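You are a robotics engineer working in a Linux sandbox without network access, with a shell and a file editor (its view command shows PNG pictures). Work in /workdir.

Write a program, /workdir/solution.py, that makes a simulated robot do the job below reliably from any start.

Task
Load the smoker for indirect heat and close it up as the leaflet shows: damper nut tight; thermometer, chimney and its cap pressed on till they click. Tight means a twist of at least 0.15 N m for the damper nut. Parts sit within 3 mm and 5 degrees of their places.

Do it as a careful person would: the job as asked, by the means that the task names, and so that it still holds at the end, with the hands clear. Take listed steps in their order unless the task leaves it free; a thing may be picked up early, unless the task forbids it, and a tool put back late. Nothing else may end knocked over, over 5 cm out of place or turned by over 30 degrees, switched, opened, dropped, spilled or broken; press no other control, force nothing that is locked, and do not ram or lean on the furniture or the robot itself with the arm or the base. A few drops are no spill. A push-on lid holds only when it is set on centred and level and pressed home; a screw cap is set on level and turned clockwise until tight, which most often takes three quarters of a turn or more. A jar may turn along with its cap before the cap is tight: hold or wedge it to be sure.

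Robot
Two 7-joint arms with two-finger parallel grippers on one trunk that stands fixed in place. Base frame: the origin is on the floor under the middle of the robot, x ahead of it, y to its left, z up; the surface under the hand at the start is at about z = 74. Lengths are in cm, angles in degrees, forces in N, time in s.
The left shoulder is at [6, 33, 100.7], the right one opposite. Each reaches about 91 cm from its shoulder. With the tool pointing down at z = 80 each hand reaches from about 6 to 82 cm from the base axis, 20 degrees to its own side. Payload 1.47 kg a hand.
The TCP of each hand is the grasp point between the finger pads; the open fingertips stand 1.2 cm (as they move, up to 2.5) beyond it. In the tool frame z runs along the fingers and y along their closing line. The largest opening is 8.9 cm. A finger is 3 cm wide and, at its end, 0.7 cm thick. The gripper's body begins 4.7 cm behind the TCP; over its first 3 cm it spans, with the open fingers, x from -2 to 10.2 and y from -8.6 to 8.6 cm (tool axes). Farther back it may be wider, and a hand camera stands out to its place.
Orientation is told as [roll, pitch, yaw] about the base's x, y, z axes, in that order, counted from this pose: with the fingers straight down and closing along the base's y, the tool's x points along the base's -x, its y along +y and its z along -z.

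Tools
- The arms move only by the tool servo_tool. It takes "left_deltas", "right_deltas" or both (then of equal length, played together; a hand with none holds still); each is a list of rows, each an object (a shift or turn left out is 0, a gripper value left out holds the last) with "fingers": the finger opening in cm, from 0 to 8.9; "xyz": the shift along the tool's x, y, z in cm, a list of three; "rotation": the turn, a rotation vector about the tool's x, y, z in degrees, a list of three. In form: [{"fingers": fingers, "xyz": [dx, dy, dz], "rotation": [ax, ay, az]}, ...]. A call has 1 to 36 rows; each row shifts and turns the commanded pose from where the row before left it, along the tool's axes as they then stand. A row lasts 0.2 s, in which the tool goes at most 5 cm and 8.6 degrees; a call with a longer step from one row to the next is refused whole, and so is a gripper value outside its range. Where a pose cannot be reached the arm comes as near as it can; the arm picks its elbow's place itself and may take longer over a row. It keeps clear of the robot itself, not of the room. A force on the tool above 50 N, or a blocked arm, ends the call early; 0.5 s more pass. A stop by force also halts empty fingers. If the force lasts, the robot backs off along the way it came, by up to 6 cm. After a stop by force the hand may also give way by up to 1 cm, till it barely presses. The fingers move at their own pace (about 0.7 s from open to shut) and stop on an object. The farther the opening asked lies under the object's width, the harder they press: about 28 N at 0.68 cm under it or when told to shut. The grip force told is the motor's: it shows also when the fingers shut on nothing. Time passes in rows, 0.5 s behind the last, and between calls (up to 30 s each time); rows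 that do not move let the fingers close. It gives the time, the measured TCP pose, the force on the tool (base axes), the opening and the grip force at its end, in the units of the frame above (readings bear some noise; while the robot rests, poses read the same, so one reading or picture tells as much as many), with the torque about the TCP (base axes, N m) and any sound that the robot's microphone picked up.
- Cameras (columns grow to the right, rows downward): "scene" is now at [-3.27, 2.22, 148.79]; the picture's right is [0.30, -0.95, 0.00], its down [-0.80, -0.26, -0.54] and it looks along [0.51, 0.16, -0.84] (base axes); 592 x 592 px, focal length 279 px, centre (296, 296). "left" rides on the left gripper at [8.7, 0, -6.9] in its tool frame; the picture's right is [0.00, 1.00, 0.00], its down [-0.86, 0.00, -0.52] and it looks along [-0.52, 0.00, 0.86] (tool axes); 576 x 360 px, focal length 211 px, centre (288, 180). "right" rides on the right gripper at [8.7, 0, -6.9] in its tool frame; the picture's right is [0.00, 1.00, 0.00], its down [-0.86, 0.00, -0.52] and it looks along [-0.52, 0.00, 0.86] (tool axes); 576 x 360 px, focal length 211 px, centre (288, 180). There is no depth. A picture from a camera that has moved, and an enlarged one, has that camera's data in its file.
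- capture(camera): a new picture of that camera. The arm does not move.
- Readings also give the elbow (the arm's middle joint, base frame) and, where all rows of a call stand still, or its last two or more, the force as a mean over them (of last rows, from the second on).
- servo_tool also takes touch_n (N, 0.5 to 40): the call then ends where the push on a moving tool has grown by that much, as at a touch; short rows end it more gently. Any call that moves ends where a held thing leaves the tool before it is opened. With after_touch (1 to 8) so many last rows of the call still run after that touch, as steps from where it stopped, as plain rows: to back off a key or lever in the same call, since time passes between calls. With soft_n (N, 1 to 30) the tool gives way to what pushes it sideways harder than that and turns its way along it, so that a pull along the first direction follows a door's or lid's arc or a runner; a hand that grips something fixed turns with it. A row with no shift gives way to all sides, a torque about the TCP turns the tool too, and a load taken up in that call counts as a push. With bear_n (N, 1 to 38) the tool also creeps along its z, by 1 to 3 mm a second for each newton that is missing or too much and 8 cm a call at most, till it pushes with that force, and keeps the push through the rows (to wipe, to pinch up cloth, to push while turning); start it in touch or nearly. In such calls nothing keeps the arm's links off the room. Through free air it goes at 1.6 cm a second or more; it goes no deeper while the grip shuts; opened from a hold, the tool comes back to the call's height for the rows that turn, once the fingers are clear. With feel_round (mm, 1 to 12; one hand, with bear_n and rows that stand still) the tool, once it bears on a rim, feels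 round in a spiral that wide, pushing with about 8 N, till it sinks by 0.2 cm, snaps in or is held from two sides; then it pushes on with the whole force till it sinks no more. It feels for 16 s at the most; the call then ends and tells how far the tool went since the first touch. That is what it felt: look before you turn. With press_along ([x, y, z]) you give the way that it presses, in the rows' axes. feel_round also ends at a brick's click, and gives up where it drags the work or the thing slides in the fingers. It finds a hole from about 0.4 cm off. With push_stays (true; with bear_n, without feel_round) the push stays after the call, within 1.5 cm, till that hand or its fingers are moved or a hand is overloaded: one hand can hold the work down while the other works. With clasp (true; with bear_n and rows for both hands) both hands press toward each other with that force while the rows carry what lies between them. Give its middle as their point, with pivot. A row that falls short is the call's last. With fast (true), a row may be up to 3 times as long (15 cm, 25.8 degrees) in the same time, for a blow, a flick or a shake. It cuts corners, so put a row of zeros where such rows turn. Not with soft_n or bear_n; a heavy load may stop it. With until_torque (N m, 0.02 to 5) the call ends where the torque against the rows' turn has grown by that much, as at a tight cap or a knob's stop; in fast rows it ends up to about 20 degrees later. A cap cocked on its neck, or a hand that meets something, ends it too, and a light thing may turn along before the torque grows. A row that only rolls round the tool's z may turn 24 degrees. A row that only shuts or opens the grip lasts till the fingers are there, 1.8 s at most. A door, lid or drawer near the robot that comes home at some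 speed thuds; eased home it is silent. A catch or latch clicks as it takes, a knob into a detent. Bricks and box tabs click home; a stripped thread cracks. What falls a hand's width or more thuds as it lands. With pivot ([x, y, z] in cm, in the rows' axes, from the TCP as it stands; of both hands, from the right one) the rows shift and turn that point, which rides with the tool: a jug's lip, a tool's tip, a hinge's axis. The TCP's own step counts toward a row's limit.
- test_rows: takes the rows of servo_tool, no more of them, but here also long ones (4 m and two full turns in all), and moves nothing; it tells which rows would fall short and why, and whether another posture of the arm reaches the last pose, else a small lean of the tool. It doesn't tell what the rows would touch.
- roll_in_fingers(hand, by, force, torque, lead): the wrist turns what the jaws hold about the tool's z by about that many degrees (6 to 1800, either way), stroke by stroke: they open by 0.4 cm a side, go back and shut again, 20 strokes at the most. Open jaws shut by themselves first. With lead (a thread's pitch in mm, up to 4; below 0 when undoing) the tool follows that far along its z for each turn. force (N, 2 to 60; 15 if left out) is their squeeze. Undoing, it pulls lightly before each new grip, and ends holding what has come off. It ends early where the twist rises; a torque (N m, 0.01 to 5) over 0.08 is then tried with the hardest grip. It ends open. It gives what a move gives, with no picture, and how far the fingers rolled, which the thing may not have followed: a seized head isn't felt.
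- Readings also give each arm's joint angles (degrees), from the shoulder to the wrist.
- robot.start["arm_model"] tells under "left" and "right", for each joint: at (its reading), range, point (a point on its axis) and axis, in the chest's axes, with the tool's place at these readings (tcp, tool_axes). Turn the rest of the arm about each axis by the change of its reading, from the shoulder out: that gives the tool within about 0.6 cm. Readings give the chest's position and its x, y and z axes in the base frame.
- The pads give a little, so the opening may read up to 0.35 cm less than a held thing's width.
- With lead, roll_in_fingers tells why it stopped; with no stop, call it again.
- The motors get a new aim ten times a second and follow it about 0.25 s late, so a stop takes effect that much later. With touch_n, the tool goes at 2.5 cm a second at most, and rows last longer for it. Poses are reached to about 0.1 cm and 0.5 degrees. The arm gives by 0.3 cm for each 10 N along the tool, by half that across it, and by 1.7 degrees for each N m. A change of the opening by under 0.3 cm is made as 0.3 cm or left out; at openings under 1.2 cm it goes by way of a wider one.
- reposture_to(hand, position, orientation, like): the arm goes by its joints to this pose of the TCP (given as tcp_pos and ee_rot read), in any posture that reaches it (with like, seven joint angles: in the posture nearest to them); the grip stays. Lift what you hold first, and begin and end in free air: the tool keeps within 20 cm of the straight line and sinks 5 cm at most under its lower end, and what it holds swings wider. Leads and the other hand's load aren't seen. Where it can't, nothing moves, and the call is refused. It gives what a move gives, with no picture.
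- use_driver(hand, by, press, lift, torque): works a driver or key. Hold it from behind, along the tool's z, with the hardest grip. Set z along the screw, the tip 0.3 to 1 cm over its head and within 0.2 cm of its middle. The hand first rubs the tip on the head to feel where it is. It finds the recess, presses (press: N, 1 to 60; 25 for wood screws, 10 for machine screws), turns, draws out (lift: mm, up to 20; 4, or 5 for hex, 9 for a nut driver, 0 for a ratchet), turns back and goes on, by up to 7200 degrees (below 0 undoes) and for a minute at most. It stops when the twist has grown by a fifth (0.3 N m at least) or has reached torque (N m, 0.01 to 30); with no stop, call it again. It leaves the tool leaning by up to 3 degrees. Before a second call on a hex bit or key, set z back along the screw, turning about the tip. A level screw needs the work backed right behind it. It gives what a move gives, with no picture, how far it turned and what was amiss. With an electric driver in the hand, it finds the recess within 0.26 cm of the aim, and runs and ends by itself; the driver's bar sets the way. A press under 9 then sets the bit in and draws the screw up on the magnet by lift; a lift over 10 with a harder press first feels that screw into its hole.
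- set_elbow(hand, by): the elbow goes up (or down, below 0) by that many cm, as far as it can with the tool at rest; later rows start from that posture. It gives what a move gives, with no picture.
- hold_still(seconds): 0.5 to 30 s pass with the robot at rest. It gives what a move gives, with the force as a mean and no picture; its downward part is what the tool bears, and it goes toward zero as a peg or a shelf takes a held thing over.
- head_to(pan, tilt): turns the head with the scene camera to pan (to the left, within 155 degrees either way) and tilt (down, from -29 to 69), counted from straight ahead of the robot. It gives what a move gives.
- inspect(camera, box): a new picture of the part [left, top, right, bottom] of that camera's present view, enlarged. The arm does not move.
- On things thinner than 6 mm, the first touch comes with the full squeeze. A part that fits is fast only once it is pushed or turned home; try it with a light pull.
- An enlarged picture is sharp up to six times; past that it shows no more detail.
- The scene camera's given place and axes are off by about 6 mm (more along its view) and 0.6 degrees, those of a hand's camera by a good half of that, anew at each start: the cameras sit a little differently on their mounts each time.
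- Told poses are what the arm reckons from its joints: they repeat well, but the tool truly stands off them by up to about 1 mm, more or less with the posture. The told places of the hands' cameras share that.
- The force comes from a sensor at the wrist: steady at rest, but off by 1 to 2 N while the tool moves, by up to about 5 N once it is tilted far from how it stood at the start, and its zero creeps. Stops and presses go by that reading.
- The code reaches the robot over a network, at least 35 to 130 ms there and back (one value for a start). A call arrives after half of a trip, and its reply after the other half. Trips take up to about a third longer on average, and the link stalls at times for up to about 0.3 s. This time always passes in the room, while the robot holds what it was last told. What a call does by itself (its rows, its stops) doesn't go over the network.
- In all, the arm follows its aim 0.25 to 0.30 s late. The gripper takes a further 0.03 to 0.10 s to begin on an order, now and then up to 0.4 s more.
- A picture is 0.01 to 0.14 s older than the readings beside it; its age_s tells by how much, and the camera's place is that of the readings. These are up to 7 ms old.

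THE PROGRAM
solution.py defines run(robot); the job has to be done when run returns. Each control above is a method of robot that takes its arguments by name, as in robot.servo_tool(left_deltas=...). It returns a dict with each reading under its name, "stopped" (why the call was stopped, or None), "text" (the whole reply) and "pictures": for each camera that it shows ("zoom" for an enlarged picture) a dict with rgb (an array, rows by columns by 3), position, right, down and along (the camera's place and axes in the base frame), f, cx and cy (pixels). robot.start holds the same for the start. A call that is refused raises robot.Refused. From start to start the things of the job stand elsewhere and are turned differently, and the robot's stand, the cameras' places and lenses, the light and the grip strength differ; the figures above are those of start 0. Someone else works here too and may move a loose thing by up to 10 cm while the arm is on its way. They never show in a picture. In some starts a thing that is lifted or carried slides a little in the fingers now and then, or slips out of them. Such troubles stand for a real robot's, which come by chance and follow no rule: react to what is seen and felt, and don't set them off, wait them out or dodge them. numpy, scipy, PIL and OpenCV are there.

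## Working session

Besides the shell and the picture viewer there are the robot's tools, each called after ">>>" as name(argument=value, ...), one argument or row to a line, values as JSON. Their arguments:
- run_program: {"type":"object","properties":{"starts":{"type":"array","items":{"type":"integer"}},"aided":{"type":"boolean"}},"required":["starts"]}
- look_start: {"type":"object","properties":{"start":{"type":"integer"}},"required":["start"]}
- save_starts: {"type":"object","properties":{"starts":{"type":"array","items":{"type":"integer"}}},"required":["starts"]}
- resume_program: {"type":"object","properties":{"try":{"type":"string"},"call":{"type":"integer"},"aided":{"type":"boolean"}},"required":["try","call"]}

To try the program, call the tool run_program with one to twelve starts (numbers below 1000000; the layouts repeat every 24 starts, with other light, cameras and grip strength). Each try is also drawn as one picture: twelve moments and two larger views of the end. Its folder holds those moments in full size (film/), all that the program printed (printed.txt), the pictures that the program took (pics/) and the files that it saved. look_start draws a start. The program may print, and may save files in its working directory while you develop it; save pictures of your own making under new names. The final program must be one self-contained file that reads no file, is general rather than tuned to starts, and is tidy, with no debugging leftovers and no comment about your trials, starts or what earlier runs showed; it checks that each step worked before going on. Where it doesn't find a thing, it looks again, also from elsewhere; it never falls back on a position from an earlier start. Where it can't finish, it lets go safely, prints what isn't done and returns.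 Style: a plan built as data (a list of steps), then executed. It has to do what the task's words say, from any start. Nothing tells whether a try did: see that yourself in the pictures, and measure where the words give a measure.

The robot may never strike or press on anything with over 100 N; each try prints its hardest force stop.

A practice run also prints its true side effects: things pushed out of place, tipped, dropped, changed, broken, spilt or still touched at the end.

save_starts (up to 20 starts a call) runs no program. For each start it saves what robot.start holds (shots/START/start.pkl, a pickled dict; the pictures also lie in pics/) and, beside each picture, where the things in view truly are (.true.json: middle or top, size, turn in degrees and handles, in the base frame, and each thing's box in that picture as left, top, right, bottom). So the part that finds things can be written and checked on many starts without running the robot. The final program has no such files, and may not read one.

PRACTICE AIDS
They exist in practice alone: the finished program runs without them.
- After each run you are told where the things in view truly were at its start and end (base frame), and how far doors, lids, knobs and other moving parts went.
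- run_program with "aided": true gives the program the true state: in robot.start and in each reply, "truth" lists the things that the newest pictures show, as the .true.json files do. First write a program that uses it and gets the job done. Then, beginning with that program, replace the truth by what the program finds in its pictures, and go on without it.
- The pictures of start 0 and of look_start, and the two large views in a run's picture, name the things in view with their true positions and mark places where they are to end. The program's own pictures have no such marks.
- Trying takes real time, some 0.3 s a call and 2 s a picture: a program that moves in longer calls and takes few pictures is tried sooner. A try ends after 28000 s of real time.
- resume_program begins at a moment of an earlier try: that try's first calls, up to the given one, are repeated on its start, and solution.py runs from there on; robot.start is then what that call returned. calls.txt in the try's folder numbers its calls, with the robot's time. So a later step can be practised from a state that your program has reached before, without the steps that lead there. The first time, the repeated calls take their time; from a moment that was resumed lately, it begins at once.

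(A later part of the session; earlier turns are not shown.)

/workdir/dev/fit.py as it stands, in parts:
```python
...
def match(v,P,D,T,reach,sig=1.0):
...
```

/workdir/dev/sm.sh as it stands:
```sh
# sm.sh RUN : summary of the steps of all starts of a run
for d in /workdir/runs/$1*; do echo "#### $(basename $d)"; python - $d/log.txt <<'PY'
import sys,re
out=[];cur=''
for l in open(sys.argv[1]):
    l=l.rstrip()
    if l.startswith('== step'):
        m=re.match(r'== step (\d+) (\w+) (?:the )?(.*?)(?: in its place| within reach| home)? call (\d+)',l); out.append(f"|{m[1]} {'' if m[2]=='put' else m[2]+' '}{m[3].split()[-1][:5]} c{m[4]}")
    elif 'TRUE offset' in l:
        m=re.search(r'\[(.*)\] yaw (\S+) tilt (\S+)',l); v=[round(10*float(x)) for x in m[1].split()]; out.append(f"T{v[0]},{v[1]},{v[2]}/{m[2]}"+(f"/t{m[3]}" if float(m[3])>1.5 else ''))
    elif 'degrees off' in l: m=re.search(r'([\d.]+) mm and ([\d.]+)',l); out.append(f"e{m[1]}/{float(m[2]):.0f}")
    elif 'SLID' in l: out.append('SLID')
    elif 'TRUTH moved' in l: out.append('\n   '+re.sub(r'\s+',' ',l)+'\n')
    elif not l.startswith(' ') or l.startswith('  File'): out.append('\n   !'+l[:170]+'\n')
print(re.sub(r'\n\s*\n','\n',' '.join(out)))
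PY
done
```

```bash
cd /workdir; f=runs/019_start33/log.txt; sed -n "205,\$p" $f | sed -E 's/ [TJ]\[[^]]*\]//g' | cut -c1-220 | grep -v "^   c.* 36 " | tail -24
```

```text
   c926 1513s r 2  p[59.11,4.1,104.65] r[-0.1,15.1,-164.9] F[0.8,0.3,-1.1] w4.77 g24.3 e124  ['hardest press of base,trunk or arm so far: 50 N']
   c927 1515s r 8 {'touch_n': 3} p[59.14,4.12,101.5] r[-0.1,15.1,-164.9] F[0.9,0.2,-0.9] w4.77 g24.9 e124  ['hardest press of base,trunk or arm so far: 50 N']
  load v65 chimney cap at[-0.11  0.    1.89] s0.85 
  refit v65 firebox s0.73 n6 at[55.56 10.69 81.44] yaw -90.0 tilt 0.0 d[ 0.01 -0.01  0.  ] | truth d[0.06 0.09 0.09] yaw -90.0 tilt 0
  refit v65 lid s0.77 n1 at[55.51 13.01 90.65] yaw -90.0 tilt 0.0 d[ 0.01 -0.01 -0.  ] | truth d[ 0.11 -0.09 -0.05] yaw -90.0 tilt 0
  >> approached height 1.81 None 
   c929 1519s r 14 {'touch_n': 3} p[59.09,4.15,99.82] r[0.3,14.6,-164.8] F[0.7,1.0,0.1] w4.77 g24.0 e124 row 14 (right hand): TOUCH ['hardest press of base,trunk or arm so far: 50 N']
  >> touched height 0.13 None 
  >> snap height 0.13 None 
   c931 1521s r 5 {'bear_n': 8} p[59.13,4.16,99.78] r[0.1,15.0,-164.8] F[-2.3,0.5,8.7] w4.8 g24.6 e124  ['hardest press of base,trunk or arm so far: 50 N']
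  >> pressed 8 height 0.09 {'stopped': None, 'time_s': 1521.0, "right joints allow a turn about the tool's z of": [180.0, -200.0], 'hardest press of base, trunk or arm so far': '50 N', 'stops so far': 1} 
   c932 1523s r 5 {'bear_n': 15} p[59.12,4.21,99.65] r[0.1,15.1,-164.7] F[-4.5,-0.9,13.7] w4.77 g24.9 e124  ['heard: snap','hardest press of base,trunk or arm so far: 50 N']
  >> pressed 15 height -0.04 {'stopped': None, 'time_s': 1522.7, "right joints allow a turn about the tool's z of": [180.0, -200.0], 'heard': 'snap', 'hardest press of base, trunk or arm so far': '50 N', 'stops so far': 
   c933 1524s r 5 {'bear_n': 22} p[59.28,4.23,99.11] r[-0.1,15.6,-164.8] F[-2.9,-0.6,17.5] w4.77 g24.5 e124  ['hardest press of base,trunk or arm so far: 50 N']
  >> pressed 22 height -0.58 {'stopped': None, 'time_s': 1524.4, "right joints allow a turn about the tool's z of": [180.0, -200.0], 'hardest press of base, trunk or arm so far': '50 N', 'stops so far': 1} 
   c934 1526s r 5 {'bear_n': 30} p[59.38,4.27,97.56] r[-0.1,15.7,-164.8] F[0.4,1.1,17.2] w4.71 g23.7 e123  ['hardest press of base,trunk or arm so far: 50 N']
  >> pressed 30 height -2.13 {'stopped': None, 'time_s': 1526.0, "right joints allow a turn about the tool's z of": [180.0, -200.0], 'hardest press of base, trunk or arm so far': '50 N', 'stops so far': 1} 
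   c935 1528s r 5 {'bear_n': 36} p[59.38,4.28,95.38] r[-0.4,16.4,-164.8] F[-3.7,-0.2,24.2] w4.28 g16.3 e123  ['hardest press of base,trunk or arm so far: 50 N']
  >> pressed 36 height -4.31 {'stopped': None, 'time_s': 1528.3, "right joints allow a turn about the tool's z of": [190.0, -200.0], 'hardest press of base, trunk or arm so far': '50 N', 'stops so far': 1} 
  >> snap height -4.31 None 
   c937 1531s r 2  p[59.42,4.29,95.38] r[-0.4,16.4,-164.7] F[0.9,0.1,-0.6] w4.8 g0.1 e123  ['hardest press of base,trunk or arm so far: 50 N']
   c938 1532s r 4  p[59.17,4.05,95.33] r[0.3,14.8,-164.6] F[0.8,0.2,-0.8] w4.8 g0.0 e123  ['hardest press of base,trunk or arm so far: 50 N']
SETBACK the right arm did not get there: it fell short
END calls 938 t 1532.4 real 568
```

```bash
cd /workdir; sh dev/sm.sh 020 | grep -v "Not done" | grep -v "TRUTH moved" | cut -c1-1100; sh dev/sm.sh 021 | grep -v "Not done" | grep -v "TRUTH moved" | cut -c1-600; grep -h DRAG runs/021*/log.txt
```

```text
#### 020_start25
|0 find parts c0 |1 baske c32 e0.5/0 T0,0,0/0 |2 briqu c63 SLID e1.2/1 T-1,-1,0/2 |3 briqu c96 SLID e1.1/1 T2,-2,0/-5 |4 briqu c122 e2.6/0 T1,1,0/-1 |5 briqu c151 e6.5/1 T-4,-3,0/-1 
   !put the briquette in its place: the briquette is off its place
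 |5 briqu c183 
   !put the briquette in its place: there is no way to grip the briquette
 |5 briqu c189 
   !put the briquette in its place: there is no way to grip the briquette
 |5 briqu c195 
   !put the briquette in its place: there is no way to grip the briquette
   !END calls 204 t 292.4 real 503

#### 020_start27
|0 find parts c0 |1 baske c32 e0.0/0 T-1,0,0/0 |2 briqu c64 e0.7/2 T1,0,0/0 |3 briqu c95 e1.8/0 T-2,0,0/1 |4 briqu c120 e3.0/0 T3,0,0/0 |5 briqu c152 e3.3/1 T-4,-1,0/0 |6 briqu c184 e3.3/0 T3,0,0/-1 |7 briqu c216 e2.8/1 T-3,0,0/0 |8 stick c246 e1.8/0 T-1,-2,0/1 |9 stick c272 e1.1/1 T0,1,0/-1 |10 pan c295 
   !put the drip pan in its place: the drip pan is hemmed in
 |10 pan c322 SLID e1.0/0 T0,-1,0/0 |11 baffl c359 e1.0/0 T-2,-1,0/0 |12 cup c391 
   !put the grease cup in its place: the grease cup is not where it was
 |12 cup c422 SLID SLID 
   !put the grease cup in its place: the grease cup does not go down
 |12 cup c500 e1.9/0 |13 grate c550 e0.7/0 T-2,1,0/0 |14 brisk c583 e0.4/0 T-2,-2,0/0 |15 bring dampe c613 |16 bring nut c613 |17 bring therm c613 |18 bring pipe c613 |19 bring cap c613 |20 lid c613 e0.7/0 T-2,-1,0/0 |21 dampe c645 e0.3/0 T0,0,0/0 |22 nut c685 e0.5/0 |23 tighten nut c719 |24 therm c734 
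   !put the thermometer in its place: the thermometer does not go down
 |24 therm c826 
   !put the thermometer in its place: the thermometer does not go down
 |24 therm c891 
   !put the thermometer in its place: the thermometer does not go down
 |24 therm c952 SLID 
   !put the thermometer in its place: the thermometer does not go down
   !END calls 1018 t 1885.5 real 3573

#### 020_start28
|0 find parts c0 |1 baske c33 
 e0.4/0 T-1,1,0/0 |2 briqu c63 SLID e1.7/0 T-2,0,0/-1 |3 briqu c96 e1.0/0 T-1,-1,0/-1 |4 briqu c119 e2.3/3 T-1,1,0/-3 |5 briqu c153 e2.6/0 T-3,-1,0/-1 |6 briqu c185 SLID e4.4/0 T-3,-3,0/0 
   !put the briquette in its place: the briquette is off its place
 |6 briqu c214 
   !put the briquette in its place: there is no way to grip the briquette
 |6 briqu c220 
   !put the briquette in its place: there is no way to grip the briquette
 |6 briqu c226 
   !put the briquette in its place: there is no way to grip the briquette
   !END calls 235 t 341.6 real 581

#### 020_start32
|0 find parts c0 |1 baske c32 e0.7/0 T-1,1,0/0 |2 briqu c69 SLID e2.9/2 T3,0,0/3 |3 briqu c102 SLID e0.8/0 T0,-1,0/0 |4 briqu c128 e2.0/5 T0,1,0/-5 |5 briqu c158 e1.3/0 T1,0,0/0 |6 briqu c186 e3.7/0 T-3,-1,0/1 |7 briqu c223 
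   !put the briquette in its place: there is no way for the left arm
 |7 briqu c247 SLID SLID 
   !put the briquette in its place: there is no way for the left arm
 |7 briqu c279 e4.0/1 T-3,2,0/0 |8 stick c318 SLID e1.5/1 T-1,-1,0/-1 |9 stick c341 SLID e0.3/0 T1,-1,0/0 |10 pan c366 e1.9/0 T-1,-1,0/0 |11 baffl c408 e0.6/0 T-2,0,0/0 |12 cup c444 e0.9/0 |13 grate c481 e0.6/0 T-1,0,0/0 |14 brisk c512 e0.6/0 T-2,0,0/0 |15 bring dampe c545 |16 bring nut c581 |17 bring therm c581 |18 bring pipe c581 |19 bring cap c581 |20 lid c581 e0.9/0 T-1,1,0/0 |21 dampe c611 e0.3/0 T0,0,0/0 |22 nut c644 e0.8/0 |23 tighten nut c685 |24 therm c701 
   !put the thermometer in its place: the thermometer does not go down
 |24 therm c758 
   !put the thermometer in its place: the thermometer does not go down
 |24 therm c822 
   !put the thermometer in its place: the thermometer does not go down
 |24 therm c887 SLID 
   !put the thermometer in its place: the thermometer does not go down
   !END calls 963 t 1689.2 real 3134

#### 021_start25

   !/workdir/runs/021_start25 25
 |0 find parts c0 
   !drawn True [53.62 17.28 74.  ]
 |15 bring dampe c50 |16 bring nut c50 |17 bring therm c50 |18 bring pipe c50 |19 bring cap c50 |20 lid c50 e1.5/0 T-1,1,0/0 |24 therm c79 e1.6/0 |25 press therm c118 |26 pipe c129 e0.4/0 |27 press pipe c163 
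   !press the chimney pipe home: the left arm did not get there: stopped in row 3 (left hand): the held thing left the tool; the commanded pose is now the measured one
 |27 press pipe c170 
   !press the chimney pipe home: the left arm did not get there: stopped in row 3 (left hand): the held thing left the tool; the commanded pose is now the measured one
   !END calls 180 t 317.3 real 435

#### 021_start27

   !/workdir/runs/021_start27 27
 |0 find parts c0 |15 bring dampe c32 |16 bring nut c32 |17 bring therm c32 |18 bring pipe c32 |19 bring cap c32 |20 lid c32 
   !put the lid in its place: the lid is not where it was
 |20 lid c53 e0.9/0 T-2,-1,0/0 |24 therm c88 e0.3/0 |25 press therm c165 |26 pipe c173 e0.8/0 |27 press pipe c245 
   !press the chimney pipe home: the right arm did not get there: it fell short
 |27 press pipe c255 
   !press the chimney pipe home: the right arm did not get there: it fell short
   !END calls 268 t 449.4 real 619

#### 021_start28

   !/workdir/runs/021_start28 28
 |0 find parts c0 |1 baske c33 e0.8/0 T0,1,0/-1 |2 briqu c65 e1.0/1 T-3,0,0/3 |3 briqu c90 SLID e3.9/1 T3,-4,0/0 |4 briqu c122 e0.8/0 T-1,-1,0/1 |5 briqu c145 e0.8/0 T0,-1,0/0 |6 briqu c171 
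   !put the briquette in its place: the briquette is not where it was
 |7 briqu c191 e0.7/0 T1,-1,0/1 
   !DRAG [ 0.3 -0. ] F 0 open 0 tilt 16 tool [0.22 0.06] part [0.1 0.1] 0.0 basket [0. 0.] 0.0
   !DRAG [-0.  -0.3] F 2 open 0 tilt 0 tool [ 0.05 -0.3 ] part [ 0.01 -0.2 ] 0.0 basket [0. 0.] 0.0
   !DRAG [-0.   0.3] F 5 open 0 tilt 16 tool [0.02 0.27] part [-0.   0.1] -1.0 basket [0. 0.] 0.0
   !drag Put(part=Kind(name='briquette', shape=<<run_path>.Shape object at 0x7ffbe0e7d810>, tone=(-1.0, 0, 0.06), fold=4, flips=(array([[ 1., -0.,  0.,  0.],
   !DRAG [-0.3  0. ] F 3 open 2.5 tilt 0 tool [-0.18  0.02] part [-0.2  -0.01] 0.0 basket [0. 0.] 0.0
   !DRAG [-0.   0.3] F 3 open 2.5 tilt 0 tool [0.03 0.34] part [0.09 0.2 ] 0.0 basket [0. 0.] 0.0
   !DRAG [ 0.4 -0. ] F 3 open 0 tilt 16 tool [ 0.4  -0.04] part [ 0.4  -0.09] 0.0 basket [0. 0.] 0.0
   !DRAG [-0.   0.4] F 3 open 3 tilt 0 tool [-0.06  0.29] part [-0.11  0.3 ] 1.0 basket [0. 0.] 0.0
   !END calls 300 t 456.1 real 605

#### 021_start32

   !/workdir/runs/021_start32 32
 |0 find parts c0 |1 baske c32 
 e0.1/0 T-1,0,0/0 |2 briqu c65 e1.2/1 T-1,-2,0/-1 |3 briqu c91 e2.8/1 T3,-1,0/1 |4 briqu c120 SLID e1.1/0 T-1,0,0/1 |5 briqu c143 e1.2/1 T0,0,0/0 |6 briqu c166 e0.9/1 T0,0,0/-1 |7 briqu c194 
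 e0.2/1 T1,0,0/-3 
   !DRAG [-0.3  0. ] F 0 open 0 tilt 16 tool [-0.33  0.02] part [0. 0.] -1.0 basket [0. 0.] 0.0
   !DRAG [-0.  -0.3] F 2 open 0 tilt 0 tool [-0.02 -0.27] part [-0.1 -0.2] 0.0 basket [0. 0.] 0.0
   !DRAG [-0.   0.3] F 5 open 0 tilt 16 tool [0.   0.29] part [0.  0.3] 0.0 basket [0. 0.] 0.0
   !DRAG [-0.3  0. ] F 10 open 0 tilt 0 tool [-0.02  0.08] part [-0.1  0.1] 0.0 basket [0. 0.] 0.0
   !DRAG [-0.3 -0. ] F 3 open 2.5 tilt 0 tool [-0.3   0.03] part [-0.3  0. ] 0.0 basket [0. 0.] 0.0
   !DRAG [ 0.  -0.3] F 3 open 2.5 tilt 0 tool [-0.07 -0.2 ] part [-0.  -0.3] 0.0 basket [0. 0.] 0.0
   !DRAG [0.4 0. ] F 3 open 0 tilt 16 tool [0.43 0.05] part [ 0.2 -0. ] 0.0 basket [0. 0.] 0.0
   !DRAG [-0.   0.4] F 3 open 3 tilt 0 tool [0.03 0.42] part [0.  0.3] 1.0 basket [0. 0.] 0.0
   !END calls 318 t 480.1 real 646

DRAG [ 0.3 -0. ] F 0 open 0 tilt 16 tool [0.22 0.06] part [0.1 0.1] 0.0 basket [0. 0.] 0.0
DRAG [-0.  -0.3] F 2 open 0 tilt 0 tool [ 0.05 -0.3 ] part [ 0.01 -0.2 ] 0.0 basket [0. 0.] 0.0
DRAG [-0.   0.3] F 5 open 0 tilt 16 tool [0.02 0.27] part [-0.   0.1] -1.0 basket [0. 0.] 0.0
DRAG [-0.3  0. ] F 3 open 2.5 tilt 0 tool [-0.18  0.02] part [-0.2  -0.01] 0.0 basket [0. 0.] 0.0
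DRAG [-0.   0.3] F 3 open 2.5 tilt 0 tool [0.03 0.34] part [0.09 0.2 ] 0.0 basket [0. 0.] 0.0
DRAG [ 0.4 -0. ] F 3 open 0 tilt 16 tool [ 0.4  -0.04] part [ 0.4  -0.09] 0.0 basket [0. 0.] 0.0
DRAG [-0.   0.4] F 3 open 3 tilt 0 tool [-0.06  0.29] part [-0.11  0.3 ] 1.0 basket [0. 0.] 0.0
DRAG [-0.3  0. ] F 0 open 0 tilt 16 tool [-0.33  0.02] part [0. 0.] -1.0 basket [0. 0.] 0.0
DRAG [-0.  -0.3] F 2 open 0 tilt 0 tool [-0.02 -0.27] part [-0.1 -0.2] 0.0 basket [0. 0.] 0.0
DRAG [-0.   0.3] F 5 open 0 tilt 16 tool [0.   0.29] part [0.  0.3] 0.0 basket [0. 0.] 0.0
DRAG [-0.3  0. ] F 10 open 0 tilt 0 tool [-0.02  0.08] part [-0.1  0.1] 0.0 basket [0. 0.] 0.0
DRAG [-0.3 -0. ] F 3 open 2.5 tilt 0 tool [-0.3   0.03] part [-0.3  0. ] 0.0 basket [0. 0.] 0.0
DRAG [ 0.  -0.3] F 3 open 2.5 tilt 0 tool [-0.07 -0.2 ] part [-0.  -0.3] 0.0 basket [0. 0.] 0.0
DRAG [0.4 0. ] F 3 open 0 tilt 16 tool [0.43 0.05] part [ 0.2 -0. ] 0.0 basket [0. 0.] 0.0
DRAG [-0.   0.4] F 3 open 3 tilt 0 tool [0.03 0.42] part [0.  0.3] 1.0 basket [0. 0.] 0.0
```

```bash
cd /workdir; grep -h "TRUTH moved" runs/018*/log.txt runs/019*/log.txt runs/02*/log.txt | awk '{print $3,$4}' | sort | uniq -c; python - <<'E'
import re,glob,collections,numpy as np
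d=collections.defaultdict(list)
for f in glob.glob('runs/02*/log.txt'):
    for l in open(f):
        m=re.match(r'  refit v(\S+) (.*?) (GONE )?s([\d.]+) ',l)
        if m and ',' in m[1]: d[m[2]].append(float(m[4]))
        m=re.match(r'  freely v\[.*?\] \S+ (.*?) \[.* sup ([\d.]+)',l)
        if m: d['F '+m[1]].append(float(m[2]))
for k,v in d.items(): print(k,np.sort(v).round(2)[:22])
E
cat dev/dry.py | head -70
```

```text
      4 charcoal briquette
      1 smoker firebox
      6 smoker lid
      2 vent damper
lid [0.75 0.75 0.77 0.78 0.78 0.78 0.79 0.79 0.79 0.8  0.81 0.81 0.81 0.83]
firebox [0.57 0.58 0.59 0.62 0.63 0.64 0.71]
charcoal basket [0.58 0.68 0.69 0.7  0.7  0.73 0.73 0.74 0.75 0.75 0.75 0.76 0.76 0.76
 0.77]
briquette [0.6  0.62 0.64 0.66 0.67 0.67 0.68 0.69 0.69 0.7  0.7  0.7  0.7  0.7
 0.71 0.71 0.71 0.71 0.72 0.72 0.72 0.73]
grease cup [0.55]
chimney pipe [0.44]
F thermometer [0.58 0.6  0.61 0.61 0.61 0.61 0.63 0.64 0.64 0.65 0.65 0.65 0.66 0.67]
F chimney pipe [0.63 0.64 0.68 0.69]
drip pan [0.38 0.76 0.82 0.82 0.85]
heat baffle [0.75 0.83 0.86]
F grease cup [0.69 0.7  0.7  0.71]
cooking grate [0.72 0.72 0.76]
brisket [0.52 0.53 0.69]
F vent damper [0.67 0.69 0.7 ]
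F damper nut [0.6  0.63 0.66]
fittings board [0.64 0.81]
chimney cap [0.57]
"""whole job on a kinematic fake robot, no vision. dry.py [-v] layout[:seed] ..."""
from fake import *
import io,contextlib,traceback
V='-v' in sys.argv
class G: width=0; log=[]
def servo_tool(s,**k):
    if k.get('touch_n')==2.5: return s.read()
    for h in HANDS:
        for row in k.get(h+'_deltas',[]):
            s.rows+=1; s.P[h]=s.P[h]@twist(np.r_[row.get('xyz',[0,0,0]),row.get('rotation',[0,0,0])])
            if 'fingers' in row: s.w[h]=max(row['fingers'],G.width)
    return {**s.read(),'heard':'snap' if k.get('bear_n',0)>10 else None}
Fake.servo_tool=servo_tool
Fake.roll_in_fingers=lambda s,**k:{**s.read(),'stopped':'torque asked for'}
Arm.look=lambda *a,**k:None
def refit(s,t,*a,**k): t.support=1; t.views=(1,); return True
Scene.refit=refit; Scene.survey=lambda *a:None; sol.trace_of=lambda *a:None
Scene.examine=lambda s,t:(s.look_round(t.middle,t.kind.shape.radius+3*t.kind.small,2+t.kind.small),setattr(t,'views',(1,)))
Handler.check_load=lambda *a:None; Landing.sight=lambda s:None
def wrap(cls,name,before=None,after=None):
    f=getattr(cls,name)
    def g(*a,**k):
        if before: before(*a,**k)
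        r=f(*a,**k)
        if after: after(r,*a,**k)
        return r
    setattr(cls,name,g)
def short(k): return k.name.split()[-1][:5]
def desc(x): return f"{short(x.part.kind)} {x.arm.name[0]} c{x.cost:.1f}"+(f' d{x.drop:.1f}' if x.drop else '')+f' t{tilt_of(x.origin@x.grip@DOWN):.0f}/{tilt_of(x.goal@x.carry@DOWN):.0f}'+(f' tip{tilt_of(x.goal):.0f}' if tilt_of(x.goal)>1 else '')
def onpick(s,x):
    G.width=x.hold.width
    if V or x.cost>(12 if x.part.kind is BRIQUETTE else 7): G.log.append(desc(x))
wrap(Handler,'pick',onpick,lambda *a:setattr(G,'width',0))
wrap(Handler,'grip_in_place',lambda s,p,h,*a:setattr(G,'width',h.width),lambda *a:setattr(G,'width',0))
wrap(Handler,'set_aside',lambda s,x,**k:G.log.append('STAGE '+desc(x)))
wrap(Handler,'draw_firebox',None,lambda r,s,b,by:G.log.append(f'DRAW {r} {b.pose[:2,3].round(1)}'))
wrap(Handler,'touch_top',None,lambda r,s,p,o:tilt_of(r.pose@DOWN)>1 and G.log.append(f'press {short(p.kind)} t{tilt_of(r.pose@DOWN):.0f}'))
def shuffle(job,seed):
    """moves loose things about a little, as other layouts might"""
    rng=np.random.default_rng(seed); T=job.scene.inventory; B=T[0].pose
    for t in T[1:]:
        if t.kind is BOARD: continue
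        for _ in range(20):
            big=t.kind is FIREBOX; m=frame(*t.middle[:2]); new=frame(*rng.uniform(-1,1,2)*(0.5 if big else 5))@m@frame(yaw=rng.uniform(-1,1)*(12 if big else 180 if t.kind.small else 30))@inverse(m)@t.pose
            c=apply(inverse(B)@new,t.kind.shape.hull)
            rel=Relief([o for o in T if o is not t],new[:3,3])
            if np.abs(c[:,0]).max()<31 and np.abs(c[:,1]).max()<47 and not ((c[:,0]>21.9)&(np.abs(c[:,1])<22.4)).any() and c[:,2].min()<.1 and rel.lift(new[None],t.kind.shape.surface,1.5)[0]<.05: t.pose=new; break
if __name__=='__main__':
  sol.ATTEMPTS=2
  for arg in [a for a in sys.argv[1:] if a!='-v']:
    s,*seed=map(int,arg.split(':')); job=world(s); G.log=[]; G.width=0; t0=time.time(); out=io.StringIO()
    if seed: shuffle(job,seed[0])
    with contextlib.redirect_stdout(out): job.work(); job.retire()
    bad=[l for l in out.getvalue().split('\n') if l and 'degrees off' not in l]
    print(arg,f'{time.time()-t0:.0f}s rows {job.scene.arms[0].robot.rows}','; '.join(G.log+bad),'LEFT %d %s'%(len(job.left),[t.middle.round() for t in job.scene.inventory if t.kind is job.left[0].part][:1]) if job.left else '',flush=True)
```

```bash
cd /workdir; grep -H "TRUTH moved" runs/018*/log.txt runs/019*/log.txt runs/02*/log.txt | cut -c1-170
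```

```text
runs/018_start24/log.txt:  TRUTH moved charcoal briquette [29.6 17.2 75.9] -> [29.2 16.9 75.9] tilt 133 call 269
runs/018_start29/log.txt:  TRUTH moved charcoal briquette [29.6 19.4 75.4] -> [30.8 22.2 75.4] tilt 0 call 86
runs/019_start33/log.txt:  TRUTH moved smoker lid [55.4 13.  90.7] -> [55.2 12.9 91. ] tilt 2 call 801
runs/019_start33/log.txt:  TRUTH moved vent damper [55.5 20.6 92.1] -> [55.2 20.5 92.4] tilt 2 call 801
runs/019_start33/log.txt:  TRUTH moved smoker lid [55.2 12.9 91. ] -> [55.4 12.9 90.7] tilt 0 call 805
runs/019_start33/log.txt:  TRUTH moved vent damper [55.2 20.5 92.4] -> [55.4 20.5 92.1] tilt 0 call 805
runs/020_start28/log.txt:  TRUTH moved smoker lid [46.  38.8 79.2] -> [46.8 35.9 79.2] tilt 0 call 35
runs/021_start25/log.txt:  TRUTH moved smoker firebox [55.7 14.7 80.1] -> [53.6 14.8 80.1] tilt 0 call 41
runs/021_start27/log.txt:  TRUTH moved smoker lid [50.7 33.6 79.2] -> [59.2 37.2 79.2] tilt 0 call 42
runs/021_start28/log.txt:  TRUTH moved charcoal briquette [24.3 31.9 75.4] -> [27.7 26.  75.4] tilt 0 call 177
runs/021_start28/log.txt:  TRUTH moved charcoal briquette [46.1 17.7 78.7] -> [46.6 17.7 78.7] tilt 0 call 285
runs/021_start32/log.txt:  TRUTH moved smoker lid [51.  48.8 79.2] -> [54.3 50.9 79.2] tilt 0 call 34
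runs/021_start32/log.txt:  TRUTH moved smoker lid [54.3 50.9 79.2] -> [54.1 51.2 79.2] tilt 0 call 213
```

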